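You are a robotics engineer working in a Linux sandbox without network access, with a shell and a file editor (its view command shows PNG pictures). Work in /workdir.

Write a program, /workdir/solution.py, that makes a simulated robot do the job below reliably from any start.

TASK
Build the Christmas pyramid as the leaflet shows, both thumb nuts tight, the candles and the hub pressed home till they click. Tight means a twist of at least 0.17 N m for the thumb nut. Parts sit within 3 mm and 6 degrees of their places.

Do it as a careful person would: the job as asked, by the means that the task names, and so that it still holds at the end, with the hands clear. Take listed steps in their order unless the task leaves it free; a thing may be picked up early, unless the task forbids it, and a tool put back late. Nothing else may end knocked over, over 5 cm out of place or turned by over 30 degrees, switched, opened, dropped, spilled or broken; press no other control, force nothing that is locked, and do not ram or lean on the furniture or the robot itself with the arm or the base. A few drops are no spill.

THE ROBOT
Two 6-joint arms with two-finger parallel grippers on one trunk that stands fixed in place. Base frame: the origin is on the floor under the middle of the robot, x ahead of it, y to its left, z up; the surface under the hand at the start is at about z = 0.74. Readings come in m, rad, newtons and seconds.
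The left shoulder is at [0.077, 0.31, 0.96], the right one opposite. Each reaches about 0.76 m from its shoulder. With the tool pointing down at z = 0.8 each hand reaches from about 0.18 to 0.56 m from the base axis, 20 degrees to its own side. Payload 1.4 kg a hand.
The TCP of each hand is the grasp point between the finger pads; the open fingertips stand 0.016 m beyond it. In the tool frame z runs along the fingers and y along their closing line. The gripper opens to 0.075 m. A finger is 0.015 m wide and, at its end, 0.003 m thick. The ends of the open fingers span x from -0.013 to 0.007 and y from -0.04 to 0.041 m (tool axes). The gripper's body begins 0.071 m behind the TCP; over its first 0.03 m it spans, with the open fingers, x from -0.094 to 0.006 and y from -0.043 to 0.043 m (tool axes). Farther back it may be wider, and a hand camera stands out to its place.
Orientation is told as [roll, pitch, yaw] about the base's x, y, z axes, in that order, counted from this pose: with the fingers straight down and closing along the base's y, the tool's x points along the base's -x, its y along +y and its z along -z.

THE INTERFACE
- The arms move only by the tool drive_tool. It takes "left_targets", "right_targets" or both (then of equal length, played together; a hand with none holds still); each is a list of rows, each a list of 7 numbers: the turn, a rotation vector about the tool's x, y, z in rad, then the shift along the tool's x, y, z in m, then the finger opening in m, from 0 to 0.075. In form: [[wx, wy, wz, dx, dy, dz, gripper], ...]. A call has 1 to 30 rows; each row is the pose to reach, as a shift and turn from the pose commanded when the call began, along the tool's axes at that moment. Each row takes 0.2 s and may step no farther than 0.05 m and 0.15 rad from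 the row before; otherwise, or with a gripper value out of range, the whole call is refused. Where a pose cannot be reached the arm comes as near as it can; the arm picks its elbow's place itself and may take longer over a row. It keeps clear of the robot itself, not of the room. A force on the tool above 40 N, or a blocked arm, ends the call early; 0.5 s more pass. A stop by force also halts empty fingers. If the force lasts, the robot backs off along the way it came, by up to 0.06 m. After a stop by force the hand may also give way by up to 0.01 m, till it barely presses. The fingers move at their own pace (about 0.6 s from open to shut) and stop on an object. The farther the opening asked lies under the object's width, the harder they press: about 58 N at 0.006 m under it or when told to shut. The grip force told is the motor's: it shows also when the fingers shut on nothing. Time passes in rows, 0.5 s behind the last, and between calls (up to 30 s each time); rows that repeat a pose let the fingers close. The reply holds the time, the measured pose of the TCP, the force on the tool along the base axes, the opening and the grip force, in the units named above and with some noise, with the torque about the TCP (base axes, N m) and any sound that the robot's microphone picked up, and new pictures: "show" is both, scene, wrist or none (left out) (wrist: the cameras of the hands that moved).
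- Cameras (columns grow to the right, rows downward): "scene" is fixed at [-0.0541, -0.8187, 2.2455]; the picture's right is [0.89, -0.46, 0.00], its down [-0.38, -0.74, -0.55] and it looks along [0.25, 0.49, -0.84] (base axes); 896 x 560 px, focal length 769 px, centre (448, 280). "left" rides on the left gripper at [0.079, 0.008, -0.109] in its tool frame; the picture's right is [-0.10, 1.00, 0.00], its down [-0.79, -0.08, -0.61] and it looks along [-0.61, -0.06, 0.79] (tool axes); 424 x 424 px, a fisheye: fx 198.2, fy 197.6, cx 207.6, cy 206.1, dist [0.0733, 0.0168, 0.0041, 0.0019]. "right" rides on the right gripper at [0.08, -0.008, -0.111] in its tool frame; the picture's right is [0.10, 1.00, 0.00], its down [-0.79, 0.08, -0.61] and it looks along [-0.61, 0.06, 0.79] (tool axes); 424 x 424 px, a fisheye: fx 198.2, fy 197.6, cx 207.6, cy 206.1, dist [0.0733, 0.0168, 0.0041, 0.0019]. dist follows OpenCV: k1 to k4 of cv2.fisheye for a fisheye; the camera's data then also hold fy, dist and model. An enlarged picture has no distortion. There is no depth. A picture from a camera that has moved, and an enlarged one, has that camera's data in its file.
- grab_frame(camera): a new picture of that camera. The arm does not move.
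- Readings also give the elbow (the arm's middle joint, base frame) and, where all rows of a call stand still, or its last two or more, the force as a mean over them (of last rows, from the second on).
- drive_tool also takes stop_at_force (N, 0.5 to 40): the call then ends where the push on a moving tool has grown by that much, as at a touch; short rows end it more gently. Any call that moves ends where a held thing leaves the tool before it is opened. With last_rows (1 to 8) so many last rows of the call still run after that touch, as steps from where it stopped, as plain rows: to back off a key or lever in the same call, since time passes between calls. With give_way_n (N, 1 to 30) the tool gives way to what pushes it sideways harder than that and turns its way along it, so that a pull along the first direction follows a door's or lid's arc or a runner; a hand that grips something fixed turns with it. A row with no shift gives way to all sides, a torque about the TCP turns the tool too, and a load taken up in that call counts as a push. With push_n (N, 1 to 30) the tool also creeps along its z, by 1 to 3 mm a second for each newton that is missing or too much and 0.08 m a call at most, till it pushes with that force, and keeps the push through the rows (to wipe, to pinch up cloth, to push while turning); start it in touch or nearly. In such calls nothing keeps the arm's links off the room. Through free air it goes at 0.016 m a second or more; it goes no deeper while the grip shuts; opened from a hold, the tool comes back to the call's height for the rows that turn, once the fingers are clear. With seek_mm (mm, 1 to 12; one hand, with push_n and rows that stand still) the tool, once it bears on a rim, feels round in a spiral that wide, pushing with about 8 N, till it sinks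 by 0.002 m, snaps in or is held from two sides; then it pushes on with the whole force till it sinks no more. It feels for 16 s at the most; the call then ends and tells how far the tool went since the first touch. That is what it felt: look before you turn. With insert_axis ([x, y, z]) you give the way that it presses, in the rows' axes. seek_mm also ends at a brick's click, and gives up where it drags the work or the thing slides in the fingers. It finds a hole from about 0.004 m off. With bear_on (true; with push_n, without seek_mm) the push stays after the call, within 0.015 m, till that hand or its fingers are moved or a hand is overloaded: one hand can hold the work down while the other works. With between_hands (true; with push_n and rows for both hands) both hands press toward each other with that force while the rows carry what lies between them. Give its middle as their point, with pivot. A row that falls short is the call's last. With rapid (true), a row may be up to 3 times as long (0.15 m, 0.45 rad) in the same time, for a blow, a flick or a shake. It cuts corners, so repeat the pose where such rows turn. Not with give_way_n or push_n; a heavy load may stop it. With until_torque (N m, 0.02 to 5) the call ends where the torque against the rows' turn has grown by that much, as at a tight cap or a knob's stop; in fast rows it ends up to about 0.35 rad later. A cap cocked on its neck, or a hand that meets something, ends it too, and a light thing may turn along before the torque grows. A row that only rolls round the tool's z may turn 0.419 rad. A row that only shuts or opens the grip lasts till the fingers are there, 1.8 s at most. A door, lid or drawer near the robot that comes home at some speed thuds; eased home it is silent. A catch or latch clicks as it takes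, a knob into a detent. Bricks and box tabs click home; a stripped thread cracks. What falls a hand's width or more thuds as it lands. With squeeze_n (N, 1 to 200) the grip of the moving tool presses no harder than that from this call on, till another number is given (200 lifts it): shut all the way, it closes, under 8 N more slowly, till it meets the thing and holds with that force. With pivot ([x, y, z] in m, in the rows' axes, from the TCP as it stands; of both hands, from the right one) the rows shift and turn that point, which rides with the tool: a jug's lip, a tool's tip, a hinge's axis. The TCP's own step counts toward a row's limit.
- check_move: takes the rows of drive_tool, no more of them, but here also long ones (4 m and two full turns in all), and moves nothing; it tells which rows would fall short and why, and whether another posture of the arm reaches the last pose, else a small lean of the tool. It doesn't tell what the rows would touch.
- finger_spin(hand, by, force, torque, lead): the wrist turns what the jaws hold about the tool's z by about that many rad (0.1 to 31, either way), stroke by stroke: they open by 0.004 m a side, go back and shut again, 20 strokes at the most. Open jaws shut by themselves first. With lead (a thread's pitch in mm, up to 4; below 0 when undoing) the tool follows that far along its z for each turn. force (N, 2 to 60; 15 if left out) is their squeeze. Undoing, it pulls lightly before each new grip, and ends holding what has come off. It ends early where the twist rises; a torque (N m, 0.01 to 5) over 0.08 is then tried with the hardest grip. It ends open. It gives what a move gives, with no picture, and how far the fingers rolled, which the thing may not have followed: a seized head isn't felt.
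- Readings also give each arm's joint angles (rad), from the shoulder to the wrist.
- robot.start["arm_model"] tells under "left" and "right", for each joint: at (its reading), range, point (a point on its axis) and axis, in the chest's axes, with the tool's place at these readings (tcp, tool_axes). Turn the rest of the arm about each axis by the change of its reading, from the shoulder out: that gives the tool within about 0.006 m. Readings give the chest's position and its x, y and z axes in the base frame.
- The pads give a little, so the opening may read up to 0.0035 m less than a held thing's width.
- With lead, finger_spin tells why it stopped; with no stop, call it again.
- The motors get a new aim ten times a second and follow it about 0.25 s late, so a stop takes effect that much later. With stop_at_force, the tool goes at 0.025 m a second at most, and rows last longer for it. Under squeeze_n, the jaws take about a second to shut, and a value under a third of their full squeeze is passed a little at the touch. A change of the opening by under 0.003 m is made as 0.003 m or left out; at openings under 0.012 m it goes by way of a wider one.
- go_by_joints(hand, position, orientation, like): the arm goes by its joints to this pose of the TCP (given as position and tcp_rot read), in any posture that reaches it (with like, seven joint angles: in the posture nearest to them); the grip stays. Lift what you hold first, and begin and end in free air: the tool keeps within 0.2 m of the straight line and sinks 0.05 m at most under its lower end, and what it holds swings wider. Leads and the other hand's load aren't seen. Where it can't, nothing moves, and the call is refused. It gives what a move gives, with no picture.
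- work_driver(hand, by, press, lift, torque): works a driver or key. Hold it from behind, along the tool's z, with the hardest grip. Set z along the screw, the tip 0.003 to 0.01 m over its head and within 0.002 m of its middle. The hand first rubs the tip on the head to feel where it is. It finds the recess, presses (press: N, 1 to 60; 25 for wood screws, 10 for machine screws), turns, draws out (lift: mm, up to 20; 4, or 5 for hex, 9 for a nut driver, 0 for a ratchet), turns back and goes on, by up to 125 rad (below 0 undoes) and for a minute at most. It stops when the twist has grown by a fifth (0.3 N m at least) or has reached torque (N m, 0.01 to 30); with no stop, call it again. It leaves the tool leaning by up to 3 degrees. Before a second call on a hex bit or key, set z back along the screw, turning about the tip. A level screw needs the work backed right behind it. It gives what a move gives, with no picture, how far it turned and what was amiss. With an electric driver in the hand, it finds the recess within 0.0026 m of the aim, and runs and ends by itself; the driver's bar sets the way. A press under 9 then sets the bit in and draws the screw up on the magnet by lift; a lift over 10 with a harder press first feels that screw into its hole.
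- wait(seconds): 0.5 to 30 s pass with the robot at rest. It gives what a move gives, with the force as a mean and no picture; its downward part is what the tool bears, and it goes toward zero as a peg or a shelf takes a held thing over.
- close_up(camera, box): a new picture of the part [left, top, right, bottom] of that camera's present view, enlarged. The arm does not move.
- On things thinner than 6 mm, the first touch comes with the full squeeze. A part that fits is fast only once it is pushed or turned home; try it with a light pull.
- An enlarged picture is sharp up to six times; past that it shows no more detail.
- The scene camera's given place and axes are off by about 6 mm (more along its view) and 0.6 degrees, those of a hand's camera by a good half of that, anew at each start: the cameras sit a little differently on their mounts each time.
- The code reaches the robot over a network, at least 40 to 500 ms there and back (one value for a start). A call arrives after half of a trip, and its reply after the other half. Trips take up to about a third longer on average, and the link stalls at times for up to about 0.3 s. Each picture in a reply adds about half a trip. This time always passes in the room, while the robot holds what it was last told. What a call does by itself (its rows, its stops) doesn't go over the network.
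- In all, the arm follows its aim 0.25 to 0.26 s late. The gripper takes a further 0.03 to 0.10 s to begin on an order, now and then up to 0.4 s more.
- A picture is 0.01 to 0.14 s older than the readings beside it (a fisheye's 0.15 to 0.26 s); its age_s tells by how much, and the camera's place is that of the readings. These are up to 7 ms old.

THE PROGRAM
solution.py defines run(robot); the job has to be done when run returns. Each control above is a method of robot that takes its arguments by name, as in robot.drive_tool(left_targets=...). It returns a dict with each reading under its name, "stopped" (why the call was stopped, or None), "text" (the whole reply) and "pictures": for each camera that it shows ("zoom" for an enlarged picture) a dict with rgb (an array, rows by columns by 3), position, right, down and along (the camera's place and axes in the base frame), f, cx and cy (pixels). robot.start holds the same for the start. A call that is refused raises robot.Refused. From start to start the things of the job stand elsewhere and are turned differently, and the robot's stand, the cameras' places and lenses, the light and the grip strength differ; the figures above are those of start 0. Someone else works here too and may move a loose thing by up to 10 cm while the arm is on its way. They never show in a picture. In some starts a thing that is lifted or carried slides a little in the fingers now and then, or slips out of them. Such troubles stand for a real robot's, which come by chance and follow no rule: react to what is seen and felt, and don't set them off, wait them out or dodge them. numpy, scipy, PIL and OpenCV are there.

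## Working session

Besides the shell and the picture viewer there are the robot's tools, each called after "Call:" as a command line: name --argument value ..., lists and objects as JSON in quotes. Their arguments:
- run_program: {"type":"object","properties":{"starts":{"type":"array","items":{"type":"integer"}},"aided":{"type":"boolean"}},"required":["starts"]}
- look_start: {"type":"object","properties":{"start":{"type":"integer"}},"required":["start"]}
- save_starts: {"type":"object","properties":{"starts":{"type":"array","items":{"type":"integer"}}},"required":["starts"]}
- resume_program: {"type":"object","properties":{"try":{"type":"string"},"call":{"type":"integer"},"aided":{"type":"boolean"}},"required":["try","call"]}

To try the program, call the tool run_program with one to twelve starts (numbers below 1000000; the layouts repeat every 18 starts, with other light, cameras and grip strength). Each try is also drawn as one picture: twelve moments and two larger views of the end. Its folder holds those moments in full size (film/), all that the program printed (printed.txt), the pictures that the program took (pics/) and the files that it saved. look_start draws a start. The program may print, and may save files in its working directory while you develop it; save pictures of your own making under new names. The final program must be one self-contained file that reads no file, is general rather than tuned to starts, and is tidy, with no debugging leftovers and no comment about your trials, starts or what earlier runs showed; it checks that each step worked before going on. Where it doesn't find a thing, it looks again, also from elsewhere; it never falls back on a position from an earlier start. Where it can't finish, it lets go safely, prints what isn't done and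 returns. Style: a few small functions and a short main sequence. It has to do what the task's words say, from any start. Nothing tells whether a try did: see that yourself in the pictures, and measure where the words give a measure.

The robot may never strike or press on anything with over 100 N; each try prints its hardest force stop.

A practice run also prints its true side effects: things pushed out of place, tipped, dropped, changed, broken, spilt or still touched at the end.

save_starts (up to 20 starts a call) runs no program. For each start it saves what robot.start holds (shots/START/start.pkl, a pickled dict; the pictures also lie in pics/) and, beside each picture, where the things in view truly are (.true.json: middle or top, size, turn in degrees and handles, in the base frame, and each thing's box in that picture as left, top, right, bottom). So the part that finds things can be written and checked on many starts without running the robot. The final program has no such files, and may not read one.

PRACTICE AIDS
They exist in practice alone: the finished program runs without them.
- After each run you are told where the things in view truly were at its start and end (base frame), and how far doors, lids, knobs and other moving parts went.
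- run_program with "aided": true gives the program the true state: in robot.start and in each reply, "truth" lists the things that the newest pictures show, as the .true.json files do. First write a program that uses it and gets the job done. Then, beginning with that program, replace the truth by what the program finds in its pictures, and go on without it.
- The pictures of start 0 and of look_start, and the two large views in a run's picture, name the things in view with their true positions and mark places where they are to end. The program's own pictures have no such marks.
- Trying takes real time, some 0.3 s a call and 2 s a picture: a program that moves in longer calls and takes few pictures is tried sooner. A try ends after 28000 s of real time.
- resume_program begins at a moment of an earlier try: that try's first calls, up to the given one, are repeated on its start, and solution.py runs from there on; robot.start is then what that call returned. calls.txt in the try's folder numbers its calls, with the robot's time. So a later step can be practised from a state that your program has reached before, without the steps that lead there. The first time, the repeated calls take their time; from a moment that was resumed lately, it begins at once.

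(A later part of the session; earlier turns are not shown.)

```bash
cd /workdir/dev; cat p10_work.py p11_regrasp.py
```

```text
# ---------------------------------------------------------------- picking and putting

class Step:
    """A step of the leaflet: the seats of one kind of part on its host, and how deep their holes are (mm)."""

    def __init__(self, world, kind, host, seats, depth, clicks=False, spindle=None):
        self.parts, self.kind, self.host, self.seats = world.all(kind), kind, host, seats
        self.depth, self.clicks, self.spindle = depth * MM, clicks, spindle
        self.rise = self.depth + (0.044 if spindle else 0.016)

    @property
    def done(self):
        return all(part.fitted and not part.slack for part in self.parts)

    def goals(self):
        """Every pose on the host that the next part may take."""
        taken = [part.local[:3, 3] for part in self.parts if part.fitted]
        return np.array([seat @ symmetry for seat in self.seats for symmetry in SYMMETRIES[self.kind]
                         if all(norm(seat[:3, 3] - place) > 9 * MM for place in taken)])

    def mouths(self, goal):
        """Where the part's origin is when it meets each of its holes or pins, as points on some body."""
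        mouth = self.host, goal[:3, 3] + self.depth * Z
        return [(self.spindle, 0.139 * Z)] * bool(self.spindle) + [mouth] * bool(self.depth)


def sees(world, arm, part):
    """Takes an enlarged picture of a part and of the work near it; tells what was found in it."""
    near = norm((part.middle - world.base.middle)[:2]) < 0.12
    parts = [other for other in world.parts if near and other.fitted and other is not part] + [part]
    points = np.vstack([other.cloud[::7] for other in parts])
    return world.see(arm.shoot(points[norm(points - part.middle, axis=1) < part.shape.radius + 0.06]), parts)


def look(world, arm, part):
    found = sees(world, arm, part)
    if part not in found and not (part.fitted and found):
        raise Trouble(f'the {part.kind} is not seen where it should be')


def inspect(world, part):
    """Looks at a nut or a vane closely from two sides, since from afar it looks much the same either way up."""
    arm, views = world.nearer_arm(part), []
    park(world, arm.twin)
    heading, room = bearing(part.middle - arm.linkage.shoulder), Room(world, arm)
    for eye, side in zip(world.eyes, (-1, 1)):
        poses = [backed(tool_pose(part.middle, 0, pitch, heading) @ turn(Z * side * spin), distance) for pitch, spin, distance
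                 in product(radians(range(-60, 16, 15)), (1.0, 1.4), (0.06, 0.08))]
        k = easiest(room, poses, 0.075, 0.015, 0)[1]
        if k is not None:
            travel(world, arm, poses[k], 0.075, rest=2)
            views += station(arm, eye, [arm.box_round(np.vstack(part.cloud[::20, None] + 0.012 * BALL))])
    if part.kind == 'vane':
        guesses = [part.pose, part.pose @ turn(pi * X, 0.01 * Z)]
    else:
        guesses = [turn(swing(part.pose[:3, 2], way), part.middle) @ part.pose for way in BALL]
    if views:
        accept(world, views, part, *best_match(world, views, part, guesses))
    for view in views: dev_views(world, view, [part], [part])  #DEV
    if not part.known:
        raise Trouble(f'the {part.kind} is not where it was')


def settle_in_pads(part, grasp):
    """Where a part comes to lie in the tool's frame when the pads close on it."""
    pinch = apply(part.local @ grasp.pose, (0.016 - grasp.depth) * Z)
    if part.kind in ('vane', 'bar'):
        straighten = swing((part.local @ grasp.pose)[:3, 1], Y)
    else:
        straighten = swing(part.local[:3, 2], part.local[:3, 2] * (1, 0, 1))
    part.local = shift(-pinch[1] * Y) @ turn(straighten, pinch) @ part.local
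    part.loosen(spread((1, 1, 1.5), (0.5, 0.3, 0.5)), part.parent.pose @ shift(pinch))


def reach_round(world, arm, part, grasp):
    """Brings the open fingers round a part, by sight."""
    travel(world, arm, backed(part.pose @ grasp.pose, grasp.clear), grasp.wide)
    arm.grasp = grasp
    for distance in (0.014, 0):
        look(world, arm, part)
        arm.slide(backed(part.pose @ grasp.pose, distance), pace=7 * MM)
    dev_log('grasp error', dev_fmt(inv(part.pose @ grasp.pose) @ arm.pose))  #DEV


def pinches(arm, force=40):
    """Shuts the fingers and tells whether they hold something of the right width."""
    arm.grip(0, squeeze_n=force)
    return abs(arm.width - arm.grasp.width + MM) < 3.5 * MM


def close_on(world, arm, part, grasp):
    reach_round(world, arm, part, grasp)
    if not pinches(arm):
        raise Trouble(f'the {part.kind} is not in the fingers')


def take(arm, part):
    part.attach(arm.hand)
    settle_in_pads(part, arm.grasp)
    arm.held, arm.clicked, part.fitted = part, False, False


def lift(arm, step):
    """Raises the held part till it is clear of the hole or the pin that it may be on."""
    offsets = (step.host.pose @ step.seats - arm.held.pose)[:, :3, 3]
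    heights = offsets[norm(offsets[:, :2], axis=1) < 0.012, 2] + step.rise
    arm.slide(raised(arm.pose, max([0.03, *heights])), pace=7 * MM)


def pick(world, arm, part, grasp, step):
    park(world, arm.twin)
    close_on(world, arm, part, grasp)
    take(arm, part)
    lift(arm, step)
    look(world, arm, part)
    dev_log('in hand', dev_fmt(part.local @ grasp.pose))  #DEV


def let_go(arm, parent=None):
    """Opens the fingers and backs the hand away."""
    if arm.held:
        arm.held.attach(parent)
    arm.held = None
    arm.grip(max(arm.grasp.ajar, arm.opening))
    arm.slide(backed(arm.pose, arm.grasp.clear), pace=8 * MM)
    arm.grasp = None


def as_held(arm):
    grasp = arm.grasp
    return Grasp(grasp.kind, inv(arm.held.local), grasp.width, grasp.depth, grasp.cost)


def find_mouth(world, arm, attitude, body, point):
    """Lowers the held part lightly on a hole, aiming anew by sight, till it goes in."""
    part = arm.held

    def over(height):
        return frame(attitude()[:3, :3], apply(body.pose, point) + stray + height * MM * Z) @ inv(part.local)

    def sunk():
        return (apply(body.pose, point)[2] - part.pose[2, 3]) / MM

    for attempt in range(12):
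        stray = np.r_[RANDOM.standard_normal(2), 0] * min(0.25 * max(attempt - 1, 0), 1.2) * MM
        arm.slide(over(5), pace=5 * MM, free=False)
        look(world, arm, part)
        dev_log('hover', (part.pose[:3, 3] - apply(body.pose, point)) * 1000)  #DEV
        arm.slide(over(2.5), over(-8), pace=2.6 * MM, free=False)
        dev_log('PECK', part.kind, attempt, (part.pose[:3, 3] - apply(body.pose, point)) * 1000)  #DEV
        if 1 < sunk() < 5:
            arm.bear(3, part.pose[:3, 3])
            look(world, arm, part)
            dev_log('  nudged', (part.pose[:3, 3] - apply(body.pose, point)) * 1000)  #DEV
        if sunk() > 4:
            return
    raise Trouble(f'the {part.kind} does not go in')


def lower_home(world, arm, step, goal):
    """Lowers the held part, which is in its hole, on to its seat, and presses it till it clicks if it should."""
    part = arm.held
    for height in (0.012, -0.002):
        if (part.pose - step.host.pose @ goal)[2, 3] > max(height + 3 * MM, MM):
            arm.slide(raised(step.host.pose @ goal @ inv(part.local), height), pace=6 * MM, free=False)
            look(world, arm, part)
            dev_log('lowered', dev_fmt(inv(step.host.pose @ goal) @ part.pose))  #DEV
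    for force in (20, 27, 34):
        if step.clicks and not arm.clicked:
            arm.bear(force, part.pose[:3, 3])
            arm.bear(0, part.pose[:3, 3])
            look(world, arm, part)
            dev_log('pressed', force, arm.clicked, dev_fmt(inv(step.host.pose @ goal) @ part.pose))  #DEV
    if step.clicks and not arm.clicked:
        raise Trouble(f'the {part.kind} does not click')


def check_seat(world, arm, step, part, goal):
    """Looks whether a part that has been let go sits in its place; a click is proof enough."""
    part.loosen(spread(1, (0.5, 0.5, 1)))
    part.fitted = True
    seen = part in sees(world, arm, part)
    off = part.local[:3, 3] - goal[:3, 3]
    dev_log('LEFT', part.kind, dev_fmt(inv(goal) @ part.local), seen, arm.clicked)  #DEV
    if not step.clicks and not (seen and norm(off) < 5 * MM and angle_between(part.local[:3, 2], goal[:3, 2]) < 0.17):
        part.fitted = False
        part.attach(None)
        raise Trouble(f'the {part.kind} does not sit in its place')
    part.tie(step.host.pose @ goal, spread((1.2, 1.2, 2 if part.kind in ('vane', 'bar') else 90), 0.5), step.host)


def put(world, arm, step, goal):
    part = arm.held
    dev_log('put', part.kind, (step.host.pose @ goal @ inv(part.local))[:3, :3].T.ravel())  #DEV
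    travel(world, arm, raised(step.host.pose @ goal @ inv(part.local), step.rise))
    look(world, arm, part)
    for body, point in step.mouths(goal):
        find_mouth(world, arm, lambda: step.host.pose @ goal, body, point)
    lower_home(world, arm, step, goal)
    let_go(arm, step.host)
    check_seat(world, arm, step, part, goal)


def clear_spot(world):
    """A free place on the table where each hand can get straight over the rod on its side."""
    base = world.base
    spots = np.array(list(product(np.arange(0.33, 0.56, 0.004), np.arange(-0.12, 0.12, 0.004))))
    spots = spots[world.inside(spots) > 0.09]
    others = [part for part in world.known() if part is not base]
    ways = np.linspace(spots, base.middle[:2], 6)[:-2]
    room = cKDTree(np.vstack([part.cloud[:, :2] for part in others])).query(ways)[0].min(0)
    elbow_room = cKDTree([part.middle[:2] for part in others]).query(spots)[0]
    reach = norm(np.abs(spots) - (0.06, -0.238), axis=1)
    cost = (np.maximum(reach, 0.4) + 0.1 * norm(spots - (0.36, -0.02), axis=1)
            + 0.3 * np.maximum(0.18 - elbow_room, 0) + 9 * np.maximum(0.088 - room, 0))
    return shift((*spots[cost.argmin()], TABLE))


def bring_base(world):
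    """Slides the base by a candle cup to where both hands can work on it."""
    base, spot = world.base, clear_spot(world)
    for _ in range(3):
        if stride(base.pose, spot, 0.012, 0.12) > 1:
            arm, grasp = plan_pick(world, base, Step(world, 'base', world.table, [spot], 0))
            park(world, arm.twin)
            close_on(world, arm, base, grasp)
            way = np.array([blend(base.pose, spot, share) for share in (0, 0.25, 0.5, 0.75, 1)])
            arm.slide(*raised(way @ inv(base.pose) @ arm.pose, MM), pace=8 * MM, free=False)
            base.put(spot, spread((0.05, 0.05, 8), (6, 6, 0.1)))
            let_go(arm)
            look(world, arm, base)
            dev_log('BASE', dev_fmt(inv(spot) @ base.pose), base.pose[:3, 3] * 1000)  #DEV
    base.fitted = True


# ---------------------------------------------------------------- handing over, turning the rotor

def hand_over(world, giver, step):
    """Passes the held part to the other hand, in a grasp that suits its seat better."""
    part, taker = giver.held, giver.twin
    for _, grasp in islice(relays(giver, as_held(giver), rated_grasps(world, taker, part, step)), 12):
        pose = meeting_pose(world, giver, grasp)
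        if pose is not None:
            break
    else:
        raise Trouble(f'the {part.kind} cannot be handed over')
    dev_log('HAND OVER', dev_fmt(grasp.pose))  #DEV
    travel(world, giver, pose)
    look(world, giver, part)
    close_on(world, taker, part, grasp)
    take(taker, part)
    giver.held = None
    let_go(giver)
    look(world, taker, part)
    dev_log('in hand', dev_fmt(part.local @ grasp.pose))  #DEV
    park(world, giver)


def swing_rotor(world, arm, step, angle):
    """Turns the rotor with the fingers forked loosely round one of its vanes."""
    turntable, room = step.host.parent, Room(world, arm, [])
    turns = np.array([turn(Z * angle * share, step.host.middle) for share in np.linspace(0, 1, 7)])
    options = [(pick_cost(room, vane, grasp)[0] + grasp.cost + arm.awkwardness(turns @ vane.pose @ grasp.pose).max(),
                vane, grasp) for vane in step.parts if vane.fitted for grasp in grasps('vane') if grasp.cost < 0.55]
    cost, vane, grasp = min(options, key=first)
    dev_log('SWING', degrees(angle), cost)  #DEV
    if cost == np.inf:
        return False
    park(world, arm.twin)
    reach_round(world, arm, vane, grasp)
    arm.grip(grasp.width + 3.5 * MM)
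    arm.slide(*[turn(Z * angle * share, step.host.middle) @ arm.pose for share in np.linspace(0, 1, 7)[1:]], pace=6 * MM)
    turntable.local = turntable.local @ turn(Z * angle)
    turntable.loosen(spread((0, 0, 6), 0))
    let_go(arm)
    look(world, arm, vane)
    return True


def turn_rotor(world, arm, step):
    """Turns the rotor till a free socket faces an arm."""
    for _ in range(8):
        facing = arm.linkage.shoulder - step.host.middle
        angle = min([bearing(facing @ (step.host.pose @ goal)[:3, :3]) for goal in step.goals()], key=abs)
        dev_log('rotor', degrees(angle))  #DEV
        if abs(angle) < radians(33):
            return
        angle = np.sign(angle) * min(abs(angle) - radians(12), radians(60))
        if not any(swing_rotor(world, hand, step, angle * share) for share in (1, 0.5) for hand in (arm, arm.twin)):
            return
```

```bash
cd /workdir/dev; cat p12_nuts.py p13_main.py devtools.py build.py ed.py xf.py; cat x9.py; ls /tmp/f
```

```text
# ---------------------------------------------------------------- the nuts

TWIST = 0.22
SPIN_STEP = 0.13
FREE_RUN = 36
NUT_FREE = 0.039


def spin_poses(arm, nut):
    """Tool poses straight over a nut, in the order of the longest stroke that the arm can make there."""
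    yaws = bearing(nut.middle - arm.linkage.shoulder) + np.arange(2.2, -2.2, -SPIN_STEP)
    poses = np.array([tool_pose(apply(nut.pose, 0.0245 * Z), yaw=yaw) for yaw in yaws])
    gaps = np.flatnonzero(np.r_[True, arm.awkwardness(poses) == np.inf, True])
    longest = np.diff(gaps).argmax()
    return poses[gaps[longest]:gaps[longest + 1] - 1]


def steady_frame(world, arm, nut):
    """Forks the fingers round the end of the cross bar that is far from a nut, so that the pyramid cannot swing."""
    bar = world.all('bar')[0]
    end = turn(-Z * np.sign(nut.local[1, 3]) * pi / 2)
    room = Room(world, arm, spin_poses(arm.twin, nut)[::3])
    for depth in (0.04, 0.048, 0.055, 0.062):
        forks = [inv(bar.local) @ end @ tool_pose((depth, 0, 0.107), 0, *angles) @ shift(-0.005 * Z)
                 for lean in radians(range(45, 85, 5)) for angles in ((lean, 0), (-lean, pi))]
        k = easiest(room, bar.pose @ forks, 0.048, 0.055, 0)[1]
        if k is not None:
            break
    else:
        raise Trouble('the pyramid cannot be steadied')
    dev_log('hold', depth, (bar.pose @ forks[k])[:3, :3].T.ravel())  #DEV
    park(world, arm.twin)
    reach_round(world, arm, bar, Grasp('bar', forks[k], 0.034, 0, 0))
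    arm.grip(0.028)


def grip_nut(world, arm, nut, home):
    """Grips a nut with the wrist wound back; tells the joints for the stroke that is to follow."""
    nut.loosen(spread(0.1, (0.1, 0.1, 1)))
    world.base.unsettle(0.5)
    look(world, arm, nut)
    poses = spin_poses(arm, nut)
    arm.slide(poses[0], pace=6 * MM, free=False)
    if not pinches(arm, 60):
        raise Trouble('the nut is not in the fingers')
    poses[:, :3, 3] += np.linspace(0 * Z, np.clip(home - nut.middle, -3 * MM, 3 * MM) * (1, 1, 0), len(poses)) - MM * Z
    return arm.solve(poses[1:])


def tighten(world, arm, nut):
    """Turns a nut, in short steps towards the end, till the twist stays well beyond that of its free run."""
    readings, twist, home = [0.08], 0, nut.middle
    for _ in range(24):
        stroke = rest = grip_nut(world, arm, nut, home)
        while len(rest):
            steps, rest = np.split(rest, [1 if twist > 0.1 or nut.turned > FREE_RUN else 6])
            arm.follow(steps, free=False)
            nut.turned += SPIN_STEP * len(steps)
            readings.append(arm.torque)
            friction = min(np.median(readings), 0.11)
            twist = arm.torque - friction
            dev_log('TW', len(steps), '%.1f %.2f %.2f' % (nut.turned, arm.torque, twist), arm.lead * 1000)  #DEV
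            if twist > TWIST and arm.steady_torque() - friction > TWIST:
                dev_log('TIGHT', arm.torque, friction, nut.turned)  #DEV
                nut.slack = False
                return
        arm.grip(NUT_FREE)
        arm.follow(stroke[::-1])
    raise Trouble('the nut does not get tight')


def screw_on(world, nut):
    arm, grasp = world.nearer_arm(nut), grasps('nut')[0]
    steady_frame(world, arm.twin, nut)
    travel(world, arm, raised(spin_poses(arm, nut)[0], 0.025), NUT_FREE)
    arm.grasp = grasp
    look(world, arm, nut)
    arm.slide(raised(spin_poses(arm, nut)[0], 0.008), pace=6 * MM)
    tighten(world, arm, nut)
    let_go(arm)
    let_go(arm.twin)
    world.base.unsettle()
    look(world, arm, nut)


# ---------------------------------------------------------------- the job

def leaflet_steps(world):
    def at(*place):
        return shift(np.array(place) * MM)

    base, turntable, hub = world.base, world.all('turntable')[0], world.all('hub')[0]
    return [Step(world, 'base', world.table, [at(0, 0, 0)], 0),
            Step(world, 'turntable', base, [at(0, 0, 18)], 10),
            Step(world, 'candle', base, [at(x, 0, 18.5) for x in (62, -62)], 10.2, clicks=True),
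            Step(world, 'column', base, [at(0, y, 58.6) for y in (62, -62)], 108.4),
            Step(world, 'bar', base, [at(0, 0, 106.6) @ turn(Z * pi / 2)], 22.4, spindle=turntable),
            Step(world, 'nut', base, [at(0, y, 117.6) for y in (62, -62)], 6.4),
            Step(world, 'hub', turntable, [at(0, 0, 122)], 12, clicks=True),
            Step(world, 'vane', hub, [spin @ at(19, 0, 17.6) for spin in SPINS[::4]], 11)]


def add_part(world, step, part):
    """Takes a loose part to a free seat, from hand to hand if it lies the wrong way."""
    if part.kind == 'vane':
        turn_rotor(world, world.nearer_arm(part), step)
    if part.kind in ('nut', 'vane'):
        inspect(world, part)
    arm, grasp = plan_pick(world, part, step)
    pick(world, arm, part, grasp, step)
    for _ in range(4):
        cost, goal = put_cost(Room(world, arm), step, as_held(arm))
        dev_log('put cost', cost)  #DEV
        if cost < np.inf:
            return put(world, arm, step, goal)
        hand_over(world, arm, step)
        arm = arm.twin
    raise Trouble(f'no grasp brings the {part.kind} to its place')


def advance(world, step, setbacks):
    """Does the next piece of a step. After a setback another part comes first."""
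    slack = [part for part in step.parts if part.fitted and part.slack]
    loose = sorted([part for part in step.parts if part.known and not part.fitted], key=lambda part: (
        part.kind == 'vane' and part.pose[2, 2] > 0, norm(part.middle - world.base.middle)))
    if not world.base.known or not slack + loose:
        raise Trouble(f'a {step.kind if world.base.known else "base"} is not found')
    if step.kind == 'base':
        bring_base(world)
    elif slack:
        screw_on(world, slack[0])
    else:
        add_part(world, step, loose[setbacks % len(loose)])


def free_spots(world, arm):
    """Level places on the table or a board, in easy reach and far from other things."""
    spots = np.mgrid[0.25:0.6:0.02, -0.56:0.57:0.02, 0:1].reshape(3, -1).T
    spots[:, 2] = world.floor(spots)
    uneven = np.any([world.floor(spots + 0.045 * way) != spots[:, 2] for way in BALL], axis=0)
    things = np.vstack([part.cloud[:, :2] for part in world.known() if part is not arm.held and part.kind != 'board'])
    room = np.minimum(cKDTree(things).query(spots[:, :2])[0], world.inside(spots) - 0.03).clip(None, 0.08)
    reach = norm((spots - arm.linkage.shoulder)[:, :2], axis=1)
    return spots[np.argsort(uneven + 0.2 * np.abs(reach - 0.36) - room)[:8]]


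def set_down(world, arm):
    """Lays the held part on a free spot: upright if the arm can, else with its top towards the robot."""
    part, room, spots = arm.held, Room(world, arm), free_spots(world, arm)
    for attitude, limit in (inv(part.local), 1), (arm.pose, 0.1), (arm.pose, 1), (frame(DOWN), 1):
        cloud = apply(attitude @ part.local, part.shape.cloud)
        foot = shift(-np.r_[cloud[:, :2].mean(0), cloud[:, 2].min() - MM])
        poses = np.array([shift(spot) @ spin @ foot @ attitude for spot in spots for spin in SPINS])
        poses = poses[(poses @ part.local)[:, :2, 2] @ unit((spots[0] - arm.linkage.shoulder)[:2]) <= limit]
        k = easiest(room, poses, arm.grasp.ajar, arm.grasp.clear, 0.04)[1]
        if k is not None:
            dev_log('SET DOWN', part.kind, limit, (poses[k] @ part.local)[:3].T.ravel())  #DEV
            travel(world, arm, raised(poses[k], 0.04))
            arm.slide(poses[k], pace=6 * MM, free=False)
            return let_go(arm)
    raise Trouble(f'there is no place to lay the {part.kind} down')


def clear_hands(world, step):
    """Frees both hands, lays down what they still hold and parks them."""
    for arm in world.arms:
        if arm.held and not pinches(arm):
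            arm.held.forget()
            arm.held = None
        if arm.grasp and not arm.held:
            let_go(arm)
    for arm in world.arms:
        if arm.held:
            lift(arm, step)
            set_down(world, arm)
    for arm in sorted(world.arms, key=lambda arm: -arm.pose[2, 3]):
        park(world, arm)


def carry_out(world, step):
    """Works at a step till it is done; after each trouble it frees the hands and looks round anew."""
    setbacks, tidy = 0, True
    while not step.done:
        try:
            if not tidy:
                clear_hands(world, step)
                take_stock(world, step.kind)
                tidy = True
                dev_save(world, 'recovered')  #DEV
            advance(world, step, setbacks)
            dev_save(world, step.kind)  #DEV
        except (Trouble, world.robot.Refused) as trouble:
            print(f'Setback: {trouble}.')
            dev_log('TROUBLE', trouble)  #DEV
            setbacks, tidy = setbacks + 1, False
            if setbacks > 4 + len(step.parts):
                return False
    return True


def run(robot):
    robot = Counter(robot)  #DEV
    world = World(robot)
    steps = leaflet_steps(world)
    for arm in world.arms:
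        park(world, arm)
        find_fingers(world, arm)
    take_stock(world)
    dev_save(world, 'stock')  #DEV
    for step in steps:
        if not carry_out(world, step):
            break
    with suppress(Trouble, robot.Refused):
        clear_hands(world, step)
    undone = [step.kind for step in steps if not step.done]
    print('Not done: ' + ', '.join(undone) if undone else 'The pyramid is built.')


# ======== dev tools
import pickle,time,json
np.set_printoptions(precision=2,suppress=True,linewidth=170)
KIND={'pyramid base':'base','turntable':'turntable','column':'column','battery candle':'candle','cross bar':'bar','thumb nut':'nut','vane hub':'hub','vane':'vane'}
def dev_truth(s):
    T={}
    for c in['scene','left','right']:
        for t in json.load(open(f'/workdir/shots/{s%18}/pics/000_{c}.true.json'))['things']: T[(t['name'],tuple(t['centre']))]=t
    return list(T.values())
def dev_poses(s):
    T=dev_truth(s);out=[]
    for t in T:
        if t['tilt']==0 and t['name'] in KIND:
            k=KIND[t['name']];R=rotation(Z*radians(t['yaw']+30*(k=='turntable')+90*(k=='base')));P=frame(R,t['centre']-R@SHAPES[k].middle)
            if k=='vane': P[2,3]=.756
            out.append((k,P))
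    col=sorted([t for t in T if t['name']=='column'],key=lambda t:t['centre'][0]);R=rotation(Z*radians(col[0]['yaw']+90))
    out.append(('board',frame(R,np.r_[col[0]['centre'][:2],.74]-R@[.042,-.06,0])))
    V=[t for t in T if t['name']=='vane'];yaws=[t['yaw'] for t in V];y=max(yaws,key=yaws.count);R=rotation(Z*radians(y+90))
    P=np.array([t['centre'] for t in V if t['yaw']==y])@R;out.append(('board',frame(R,R@np.array([P[:,0].max()-.030,P[:,1].min()+.051,.74]))))
    return out
def dev_draw(view,solids,shown=None,z=1):
    im=cv2.resize(view.rgb,None,fx=z,fy=z,interpolation=cv2.INTER_CUBIC).copy()
    for sh,p in (solids if shown is None else shown):
        for u in Outline(view,sh,p,solids).pixels: cv2.circle(im,tuple(int(v) for v in np.round(((u+.5)*z-.5)*16)),13,(0,0,255),-1,cv2.LINE_AA,4)
    return im[...,::-1]
def dev_fmt(p):
    t=twist_of(p);return '(%.1f %.1f %.1f mm | %.1f %.1f %.1f deg)'%(*t[3:]*1000,*degrees(t[:3]))
DEV=dict(t=0,n=0,fits=[],f=None,call=0)
def dev_log(*a):
    if DEV['f'] is None: DEV['f']=open('dev.log','w')
    print('%.0f'%DEV['t'],*a,file=DEV['f'],flush=True)
def dev_call(arm,poses,options,r):
    DEV['t']=r['t'];P=tool_pose(r[arm.name+'_position'],*r[arm.name+'_tcp_rot'])
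    extra=[l for l in r['text'].split('\n') if not l.startswith(('t:','left_','right_','chest','left joints','right joints'))]
    DEV.get('quiet') or dev_log('  drive',arm.name[0],len(poses),{k:(np.round(v,2).tolist()) for k,v in options.items()} or '','at',P[:3,3]*1000,'aim-at',(poses[-1]-P)[:3,3]*1000,'F',r[arm.name+'_force'],'w %.1f'%(r[arm.name+'_gripper_width']*1000),r[arm.name+'_gripper_force'],*(['OTHER',np.array(r[o+'_position'])*1000,r[o+'_force']] if DEV.get('both') and (o:='left' if arm.name=='right' else 'right') else []),r['stopped'] or '',*extra)
def dev_fit(w,f):
    if f.count:
        cam=f.outline.view.camera
        old=f.part.pose,cam.pose;w.belief.step(f.before,f.change);now=f.part.pose,cam.pose;w.belief.step(f.before,0*f.change)
        d=inv(inv(old[1])@old[0])@inv(now[1])@now[0]
        DEV['fits'].append('%s %.2f/%d s%.1f d%.1f/%.1f'%(f.part.kind[:4],f.share,f.count,f.surprise,norm(d[:3,3])*1000,degrees(norm(rotvec(d)))))
def dev_views(w,view,parts,found):
    S=w.solids(view);DEV['n']+=1
    cv2.imwrite('v%03d.jpg'%DEV['n'],dev_draw(view,S,[p.solid for p in parts]),[1,88]);dev_log('see v%03d'%DEV['n'],' | '.join(DEV['fits']));DEV['fits']=[]
    with open('views.pkl','ab') as f:
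        pickle.dump(dict(n=DEV['n'],png=cv2.imencode('.png',view.rgb)[1],focal=view.focal,centre=view.centre,bend=view.bend,white=view.white,cam=view.camera.pose,
            parts=[(p.kind,p.pose,p in found) for p in w.known()],hands=[(a.side,a.pose,[g.pose for g in a.fingers]) for a in w.arms]),f)
def dev_start(): return int(os.getcwd().split('start')[-1].split('_')[0])
def dev_seed(w,s):
    for k,P in dev_poses(s):
        p=[p for p in w.all(k) if not p.known][0];p.known=True
        p.put(P,spread((.02,.02,1) if k in('board','base') else (.7,.7,1),(1,1,.1 if k in('board','base') else .5)))
class Counter:
    def __init__(s,robot): s.robot=robot;s.start=robot.start;s.Refused=robot.Refused
    def __getattr__(s,k):
        if k.startswith('__'): raise AttributeError(k)
        f=getattr(s.robot,k)
        def g(**a):
            r=f(**a);DEV['call']+=1
            if 'truth' in r and r['truth']: DEV['truth']=r['truth']
            return r
        return g
def dev_save(w,tag=''):
    import copy
    rb=w.robot;w.robot=w.left.robot=w.right.robot=None
    sh=[(p,p.shape) for p in w.parts]
    for p,_ in sh: p.shape=None
    def enc(o): return (type(o).__name__,id(o))
    import io
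    class P(pickle.Pickler):
        def reducer_override(s,o):
            if isinstance(o,type) and globals().get(o.__name__) is o and o.__module__==__name__: return (eval,("__import__('builtins').DEVG[%r]"%o.__name__,))
            return NotImplemented
    P(open('w%04d.pkl'%DEV['call'],'wb')).dump((w,DEV['call'],DEV['n']))
    for p,s in sh: p.shape=s
    w.robot=w.left.robot=w.right.robot=rb;dev_log('SAVED call',DEV['call'],tag)
def dev_load(path,robot):
    import builtins;builtins.DEVG=globals()
    w,DEV['call'],DEV['n']=pickle.load(open(path,'rb'))
    for p in w.parts: p.shape=SHAPES[p.kind]
    w.robot=w.left.robot=w.right.robot=robot;w.left.twin,w.right.twin=w.right,w.left;w.left.clicked=w.right.clicked=False;return w
import glob,sys,re
src=''.join(open(f).read() for f in sorted(glob.glob('/workdir/dev/p[0-9][0-9]_*.py')))
if 'final' in sys.argv:
    src=''.join(l for l in src.splitlines(True) if not l.rstrip().endswith('#DEV'))
else:
    src+=open('/workdir/dev/devtools.py').read()
    for a in sys.argv[1:]: src+='\n'+open(f'/workdir/dev/{a}').read()
open('/workdir/dev/sol.py','w').write(src)
def sub(p,*pairs):
    p='/workdir/dev/'+p;s=open(p).read()
    for a,b in pairs:
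        assert a in s,a
        s=s.replace(a,b)
    open(p,'w').write(s)
def between(p,a,b,new):
    p='/workdir/dev/'+p;s=open(p).read();i=s.index(a);j=s.index(b,i) if b else len(s)
    open(p,'w').write(s[:i]+new+s[j:])
exec(open('/workdir/dev/sol.py').read())
import glob
class Fake:
    def __init__(s,path): s.start,s.log=pickle.load(open(path,'rb'));s.i=0;s.log+=[[e for e in s.log if 'right_targets' in e[1]][0]]*3
    def __getattr__(s,k):
        def f(**a):
            while s.log[s.i][0]!=k: s.i+=1
            s.i+=1;return s.log[s.i-1][2]
        return f
def replay(s):
    DEV['quiet']=1
    w=World(Fake(sorted(glob.glob(f'/workdir/runs/*_start{s}/replies.pkl'))[-1]))
    for arm in w.arms: park(w,arm);find_fingers(w,arm)
    return w,survey(w,0)
def sheet(w,stations,idx,name='/tmp/m.png',cols=4):
    V=[v for s in stations for v in s];S=[p.solid for p in w.known()]
    ims=[dev_draw(V[i],S) for i in idx];cv2.imwrite(name,np.vstack([np.hstack(ims[k:k+cols]) for k in range(0,len(ims),cols)]))
def stock(w,S):
    for kind in KIT:
        t=time.time()
        if kind in FLAT: w.rim=table_rim([x[0] for x in S])
        find(w,S,kind)
        dev_log('TIME',kind,'%.1f'%(time.time()-t))
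def report(w,s):
    T=[t for t in dev_truth(s) if t['name'] in KIND];A=[];B=[]
    for t in T:
        c=[p for p in w.known() if p.kind==KIND[t['name']]]
        if c:
            p=min(c,key=lambda p:norm(p.middle-t['centre']))
            if norm(p.middle-t['centre'])<.03 and t['tilt']==0: A.append(t['centre']);B.append(p.middle)
    A,B=np.array(A),np.array(B);a,b=(A-A.mean(0))@(1,1j,0),(B-B.mean(0))@(1,1j,0);G=shift(A.mean(0)*(1,1,0))@turn(Z*np.angle((a*b.conj()).sum()))@shift(-B.mean(0)*(1,1,0));out=[];E=[]
    for t in T:
        c=[p for p in w.known() if p.kind==KIND[t['name']]]
        if not c: out.append('%s MISSING'%t['name']);continue
        p=min(c,key=lambda p:norm(apply(G,p.middle)-t['centre']));d=(apply(G,p.middle)-t['centre'])*1000;P=G@p.pose
        tilt=degrees(np.arccos(np.clip(P[2,2],-1,1)));yaw=degrees(np.arctan2(P[1,0],P[0,0]))
        if p.kind in('bar','column'): tilt=min(tilt,180-tilt)
        per=dict(vane=360,bar=180,hub=60,turntable=120,base=180).get(p.kind,1);dy=(yaw-t['yaw']-dict(base=90,turntable=30).get(p.kind,0)+per/2)%per-per/2
        E.append(norm(d))
        if norm(d)>4 or abs(tilt-t['tilt'])>7 or abs(dy)>5: out.append('%s %s d %s tilt %.0f/%.0f dyaw %.0f'%(p.kind,np.array(t['centre'][:2])*1000,d.round(0),tilt,t['tilt'],dy))
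    print('start',s,'median %.1f'%np.median(E),'unknown',[p.kind for p in w.parts if not p.known],*['\n    '+o for o in out],flush=True)
def run(robot):
    world = World(robot)
    for arm in world.arms: park(world, arm)
    out=[]
    for arm in world.arms:
        n=0
        while n<450:
            pos=RANDOM.uniform((0.08,-0.45,0.72),(0.33,0.55,1.05))*(1,arm.side,1)
            if n%2: pos[2]=RANDOM.uniform(0.72,0.85)
            pose=tool_pose(pos,RANDOM.normal(0,0.4),RANDOM.normal(-0.2,0.5),RANDOM.uniform(-pi,pi))
            if arm.awkwardness(pose)==np.inf: continue
            pre=raised(shift(0.12*X)@pose,0.08)
            if arm.awkwardness(pre)==np.inf: continue
            n+=1
            j0,j1,j2=arm.linkage.solve(arm.aim),arm.linkage.solve(pre),arm.linkage.solve(pose)
            js=np.vstack([np.linspace(j0,j1,9)[1:],np.linspace(j1,j2,23)[1:]])
            rows=[[*map(float,twist_of(inv(arm.aim)@arm.linkage.chain(j)[0])),0.03] for j in js]
            try: t=robot.check_move(**{arm.name+'_targets':rows})['text']
            except robot.Refused as e: t='REFUSED '+str(e)
            if n<4: print(t[:900])
            out.append((arm.side,js,t))
    pickle.dump(out,open('probe.pkl','wb'))
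A
B
a.txt
all.sh
b.txt
c.py
c2.py
c3.py
c4.py
c5.py
dev.log
l.py
p.py
q.py
r.py
rows.pkl
t.py
u.py
v.py
v001.jpg
v002.jpg
v003.jpg
v004.jpg
v005.jpg
v006.jpg
v007.jpg
v008.jpg
v009.jpg
v010.jpg
v011.jpg
v012.jpg
v013.jpg
v014.jpg
v015.jpg
v016.jpg
v017.jpg
v018.jpg
v019.jpg
v020.jpg
v021.jpg
v022.jpg
v023.jpg
v024.jpg
v025.jpg
v026.jpg
v027.jpg
v028.jpg
v029.jpg
v030.jpg
v031.jpg
v032.jpg
v033.jpg
v034.jpg
v035.jpg
v036.jpg
v037.jpg
v038.jpg
v039.jpg
v040.jpg
v041.jpg
v042.jpg
v043.jpg
v044.jpg
v045.jpg
v046.jpg
v047.jpg
v048.jpg
v049.jpg
v050.jpg
v051.jpg
v052.jpg
v053.jpg
v054.jpg
v055.jpg
v056.jpg
v057.jpg
v058.jpg
v059.jpg
v060.jpg
v061.jpg
v062.jpg
v063.jpg
v064.jpg
v065.jpg
v066.jpg
v067.jpg
v068.jpg
v069.jpg
v070.jpg
v071.jpg
v072.jpg
views.pkl
w.py
w00.pkl
w01.pkl
w02.pkl
w03.pkl
w04.pkl
w05.pkl
w06.pkl
w07.pkl
w08.pkl
w09.pkl
w10.pkl
w11.pkl
w12.pkl
w13.pkl
w14.pkl
w15.pkl
w16.pkl
w17.pkl
```

```bash
cd /workdir/runs; grep -h TROUBLE 033_start*/dev.log | cut -c1-170 | sed 's/^[0-9]* //' | sort | uniq -c | sort -rn; echo; grep -h "recheck" 033_start*/dev.log | awk '{print $3, $4}' | sort | awk '{a[$1]=a[$1]" "$2} END{for(k in a) print k, a[k]}'; echo; f=$(grep -l "left the" 033_start*/dev.log | head -1); echo $f; grep -n -B6 -A3 "left the" $f | cut -c1-260 | head -40; cat /tmp/f/c5.py; cat /tmp/f/p.py; cat /tmp/f/all.sh
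```

```text
     13 TROUBLE a base is not found
     12 TROUBLE the left hand was stopped: out of reach
     10 TROUBLE the left hand was stopped: stopped in row 1 (right hand): the held thing left the tool; the commanded pose is now the measured one
      5 TROUBLE the right hand was stopped: stopped in row 1 (left hand): the held thing left the tool; the commanded pose is now the measured one
      5 TROUBLE it found no way there; nothing moved
      4 TROUBLE the right hand was stopped: out of reach
      3 TROUBLE the right hand was stopped: stopped in row 11 (right hand): the arm was blocked; the commanded pose is now the measured one
      2 TROUBLE the vane does not go in
      2 TROUBLE the right hand was stopped: stopped in row 10 (right hand): the arm was blocked; the commanded pose is now the measured one
      2 TROUBLE the nut is not seen where it should be
      2 TROUBLE the column does not sit in its place
      1 TROUBLE the vane cannot be handed over
      1 TROUBLE the right hand was stopped: stopped in row 9 (right hand): the arm was blocked; the commanded pose is now the measured one
      1 TROUBLE the right hand was stopped: stopped in row 28 (right hand): the arm was blocked; the commanded pose is now the measured one
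      1 TROUBLE the right hand was stopped: stopped in row 23 (right hand): the arm was blocked; the commanded pose is now the measured one
      1 TROUBLE the right hand was stopped: stopped in row 16 (right hand): the arm was blocked; the commanded pose is now the measured one
      1 TROUBLE the right hand was stopped: stopped in row 14 (right hand): the arm was blocked; the commanded pose is now the measured one
      1 TROUBLE the nut is not where it was
      1 TROUBLE the hub is not seen where it should be
      1 TROUBLE the column is not seen where it should be
      1 TROUBLE the bar is not seen where it should be

column  0.00 0.00 0.01 0.02 0.04 0.04 0.05 0.05 0.06 0.06 0.08 0.08 0.08 0.08 0.10 0.11 0.12 0.15 0.16 0.16 0.38 0.53 0.54 0.55 0.56 0.58 0.58 0.58 0.58 0.59 0.59 0.59 0.59 0.59 0.60 0.60 0.60 0.60 0.60 0.60 0.61 0.61 0.61 0.61 0.61 0.62 0.62 0.63 0.63 0.63 0.63 0.63 0.63 0.64 0.64 0.64 0.64 0.65 0.66 0.66 0.66 0.66 0.66 0.67 0.67 0.67 0.67 0.67 0.67 0.68 0.68 0.68 0.68 0.68 0.68 0.68 0.68 0.69 0.69 0.69 0.69 0.69 0.69 0.69 0.70 0.70 0.70 0.70 0.70 0.70 0.71 0.71 0.71 0.71 0.71 0.72 0.72 0.72 0.72 0.73 0.73 0.73 0.73 0.73 0.73 0.73 0.74 0.74 0.74 0.74 0.75 0.75 0.75 0.75 0.76 0.76 0.76 0.76 0.76 0.77 0.79
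vane  0.71 0.72 0.74 0.74 0.76 0.76 0.76 0.76 0.76 0.76 0.76 0.77 0.77 0.77 0.77 0.77 0.77 0.77 0.77 0.77 0.78 0.78 0.78 0.78 0.78 0.78 0.78 0.78 0.78 0.79 0.79 0.79 0.79 0.79 0.79 0.79 0.79 0.79 0.79 0.79 0.79 0.79 0.79 0.79 0.79 0.79 0.79 0.80 0.80 0.80 0.80 0.80 0.80 0.80 0.80 0.80 0.80 0.80 0.80 0.80 0.80 0.80 0.80 0.80 0.80 0.80 0.80 0.81 0.81 0.81 0.81 0.81 0.81 0.81 0.81 0.81 0.82 0.82 0.82 0.82 0.82 0.82 0.82 0.82 0.82 0.82 0.82 0.82 0.82 0.82 0.82 0.82 0.82 0.83 0.83 0.83 0.83 0.83 0.83 0.83 0.83 0.83 0.83 0.83 0.83 0.83 0.83 0.83 0.84 0.84 0.84 0.84 0.84 0.84 0.84 0.85 0.85 0.85 0.85 0.85 0.85 0.86 0.86 0.87
nut  0.07 0.08 0.09 0.10 0.10 0.12 0.12 0.12 0.13 0.13 0.13 0.14 0.15 0.16 0.16 0.18 0.18 0.19 0.22 0.27 0.48 0.49 0.50 0.50 0.55 0.60 0.61 0.61 0.63 0.66 0.66 0.68 0.70 0.70 0.70 0.71 0.71 0.71 0.72 0.72 0.73 0.73 0.73 0.73 0.73 0.74 0.74 0.75 0.75 0.75 0.75 0.76 0.76 0.76 0.76 0.77 0.77 0.77 0.77 0.77 0.77 0.77 0.78 0.78 0.79 0.79 0.79 0.79 0.79 0.79 0.79 0.79 0.80 0.80 0.80 0.80 0.81 0.81 0.81 0.81 0.81 0.81 0.81 0.81 0.81 0.81 0.81 0.82 0.82 0.82 0.82 0.82 0.82 0.83 0.83 0.83 0.83 0.83 0.84 0.84 0.85 0.85 0.85 0.85
turntable  0.03 0.04 0.05 0.05 0.05 0.05 0.06 0.06 0.06 0.06 0.55 0.58 0.59 0.60 0.61 0.62 0.62 0.62 0.63 0.63 0.64 0.64 0.64 0.65 0.65 0.66 0.66 0.66 0.66 0.66 0.67 0.70 0.70 0.70 0.71 0.72 0.72 0.72 0.72 0.72 0.72 0.72 0.72 0.72 0.73 0.73 0.73 0.73 0.73 0.74 0.74 0.74 0.74 0.74 0.77 0.77 0.77 0.77 0.77 0.78 0.78 0.81 0.81
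hub  0.64 0.66 0.71 0.71 0.72 0.72 0.72 0.72 0.72 0.73 0.73 0.73 0.73 0.73 0.74 0.74 0.74 0.74 0.74 0.74 0.75 0.75 0.75 0.76 0.77 0.77 0.77 0.77 0.78 0.79 0.79 0.79 0.82
candle  0.03 0.04 0.05 0.05 0.08 0.09 0.09 0.10 0.11 0.11 0.12 0.13 0.13 0.14 0.15 0.15 0.15 0.15 0.15 0.19 0.28 0.30 0.31 0.32 0.32 0.33 0.35 0.36 0.44 0.44 0.45 0.46 0.46 0.47 0.48 0.48 0.49 0.49 0.49 0.50 0.51 0.51 0.51 0.53 0.53 0.54 0.54 0.54 0.54 0.55 0.55 0.56 0.58 0.58 0.58 0.58 0.58 0.59 0.60 0.60 0.60 0.60 0.61 0.62 0.66 0.66 0.67 0.68 0.68 0.70 0.71 0.71 0.72 0.72 0.72 0.74 0.75 0.75 0.75 0.75 0.75 0.76 0.76 0.76 0.76 0.76 0.77 0.77 0.77 0.77 0.77 0.77 0.78 0.78 0.78 0.78 0.78 0.78 0.79 0.79 0.79 0.79 0.79 0.79 0.79 0.79 0.79 0.80 0.80 0.80 0.80 0.81 0.81 0.81 0.81 0.81 0.81 0.81 0.81 0.81 0.81 0.82 0.83 0.83
bar  0.08 0.11 0.12 0.12 0.13 0.15 0.16 0.16 0.16 0.18 0.53 0.54 0.60 0.60 0.61 0.63 0.64 0.64 0.65 0.65 0.65 0.66 0.66 0.67 0.67 0.67 0.67 0.68 0.68 0.68 0.68 0.68 0.68 0.69 0.70 0.70 0.70 0.70 0.71 0.71 0.71 0.72 0.72 0.78 0.78 0.79 0.79 0.79 0.80 0.80 0.80 0.81 0.81 0.81 0.81 0.82 0.83 0.85

033_start37/dev.log
1265-1044      miss [  8.   2.   3.   9.  -3. -25.] [ 1.  1. -1.  1.  1. -1.] [4.93 0.07 0.8 ]
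1266-1044 TW 1 41.5 0.26 0.15 [ 14.41  12.93  -9.32  17.8    8.81 -28.99]
1267-1045   drive l 2  at [368.3  67.8 876.6] aim-at [-8.06 -1.54 -1.64] F [-5.1, 4.9, -0.6] w 23.9 60.2 
1268-1045      miss [ 11.  -3.  10.   8.   2. -41.] [ 1.   1.  -1.   1.  -0.6 -1. ] [ 6.81 -0.81  0.66]
1269-1045 TW 1 41.6 0.46 0.35 [ 17.88   7.83  -1.53  16.59  -2.68 -45.5 ]
1270-1045 TIGHT 0.43 0.11 41.60000000000013
1271:1048   drive l 2  at [370.2  68.1 876.3] aim-at [-1.75 -0.95  1.69] F [0.0, 0.0, -0.3] w 32.8 0.0 stopped in row 1 (right hand): the held thing left the tool; the commanded pose is now the measured one stopped in row 1 (right hand): the held thing left th
1272:1048 TROUBLE the left hand was stopped: stopped in row 1 (right hand): the held thing left the tool; the commanded pose is now the measured one
1273-1048 plan hub right 0.79 (2.0 -3.5 38.9 mm | -139.3 80.4 37.3 deg) 
1274-1049   drive l 1 {'pin': 1} at [370.2  68.3 876.3] aim-at [ 0.  -0.2  0. ] F [-0.6, -0.1, 0.8] w 32.8 0.1 
1275-1049 travel left 9 [0.09 4.  ]
exec(open('/workdir/dev/xf.py').read())
import sys
for s in map(int,sys.argv[1:]):
    w,S=replay(s);t=time.time();T=[]
    for k,P in sorted(dev_poses(s),key=lambda e:['base','board','turntable','hub','column','bar','nut','candle','vane'].index(e[0])):
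        p=[p for p in w.all(k) if not p.known][0];p.known=True;T.append((p,P))
        p.put(P,spread((.02,.02,3),(15,15,.1)) if k in FLAT else spread(3,(8,8,2)))
    c=[]
    for p,P in T:
        if p.kind not in FLAT: p.put(G@P,spread(3,2))
        c.append('%s %.2f'%(p.kind[:3],confirm(w,S,p)))
        if p.kind=='board': G=T[0][0].pose@inv(T[0][1])
    print(s,*c,'%.1f'%(time.time()-t))
exec(open('/workdir/dev/xf.py').read())
import sys
DEV['quiet']=1
def hold(arm,part,g):
    part.attach(arm.hand);part.local=inv(g.pose);arm.held=part;arm.grasp=g
def trial(w,step,part):
    t=time.time();old=part.pose.copy();out='%s(%.0f,%.0f|%.0f)'%(part.kind[:4],*part.middle[:2]*1000,degrees(np.arccos(part.pose[2,2])));goal=None
    try:
        arm,g=plan_pick(w,part,step);out+=' %s%.1f'%(arm.name[0],arm.awkwardness(part.pose@g.pose));hold(arm,part,g)
        for _ in range(4):
            cost,goal=put_cost(Room(w,arm),step,as_held(arm))
            if cost<np.inf: out+=' put %.1f'%cost;break
            for _,g in islice(relays(arm,as_held(arm),rated_grasps(w,arm.twin,part,step)),12):
                if meeting_pose(w,arm,g) is not None: break
            else: out+=' NO MEETING %s'%(free_spots(w,arm)[0]*1000);break
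            arm.held=None;arm=arm.twin;hold(arm,part,g);out+=' >'+arm.name[0]
        arm.held=None
    except Trouble as e: out+=' NOPICK'
    part.put(old,np.zeros(6))
    return out+' %.0fs'%(time.time()-t),goal
for s in map(int,sys.argv[1:]):
    s%=18;w=dev_load('/tmp/f/w%02d.pkl'%s,None);steps=leaflet_steps(w)
    for part in w.parts:
        if part.kind in ('bar', 'nut', 'hub', 'vane'):
            points = part.cloud[part.shape.cloud[:, 2] > -5.5 * MM * (part.kind == 'bar') - 0.5 * MM];sunk = w.floor(points) - points[:, 2];part.local = shift(sunk[sunk < 5 * MM].max(initial=0) * Z) @ part.local
    spot=clear_spot(w);O=['start %d spot %s'%(s,spot[:2,3]*1000)]
    O.append(trial(w,Step(w,'base',w.table,[spot],0),w.base)[0]);w.base.local=spot;w.base.fitted=True
    for step in steps[1:]:
        for part in sorted(step.parts,key=lambda part:(part.kind=='vane' and part.pose[2,2]>0,norm(part.middle-w.base.middle))):
            if part.kind=='vane':
                facing=w.right.linkage.shoulder-step.host.middle;a=min([bearing(facing@(step.host.pose@goal)[:3,:3]) for goal in step.goals()],key=abs)
                if abs(a)>radians(33): tt=step.host.parent;tt.local=tt.local@turn(Z*np.sign(a)*(abs(a)-radians(12)))
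            if part.kind=='nut':
                tr=min([t for t in dev_truth(s) if t['name']=='thumb nut'],key=lambda t:norm(part.middle-t['centre']))
                if tr['tilt']>20:
                    for yaw in (0,50,100,150,200,250,300)[:1 if tr['tilt']>170 else 9]:
                        R=turn(Z*radians(yaw))@turn(Y*radians(tr['tilt']));part.local=shift(np.r_[part.middle[:2],.7524])@R@shift(-part.shape.middle);O.append('\n   '+trial(w,step,part)[0] if yaw==0 else '|'+trial(w,step,part)[0].split(')')[1])
            o,goal=trial(w,step,part)
            if '>' in o or 'NO' in o or float(o.split()[-2])>1.3 or float(o.split()[1][1:])>.9: O.append('\n   '+o)
            part.put(step.goals()[0] if goal is None else goal,np.zeros(6),step.host);part.fitted=True
    print(*O,flush=True)
mkdir -p A B; (cd A; python3 ../$1 0 1 2 21 4 5 6 7 8 > ../a.txt 2>&1) & (cd B; python3 ../$1 9 28 11 12 13 14 15 16 17 > ../b.txt 2>&1); wait; cat a.txt b.txt
```

```bash
cd /workdir/runs; grep -h -o -i "sound[^|]*\|heard[^|]*" 033_start*/dev.log | sed 's/[0-9.]*//g' | cut -c1-120 | sort | uniq -c | sort -rn | head -20; ls -d 033*; grep -h "^[0-9]* travel" 033_start*/dev.log | tr -d '[]' | awk '{print int($5)}' | sort -n | uniq -c; grep -h "^[0-9]* travel" 033_start*/dev.log | tr -d '[]' | awk '{print int($6)}' | sort -n | uniq -c
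```

```text
     30 heard: snap
      4 heard: snap stops so far: 
      1 heard: snap stops so far:  stopped in row  (right hand): the arm was blocked; the commanded pose is now the measured one
033_start36
033_start37
033_start38
033_start39
033_start42
033_start43
033_start44
033_start45
033_start49
033_start50
033_start52
033_start53
      1 -11
      7 -4
      1 -3
      3 -2
      2 -1
      5 0
      4 1
      2 2
      2 3
   1892 4
      1 -6
      1 -4
      1 -2
      1 -1
      1 0
      2 1
      4 2
      2 3
   1906 4
```

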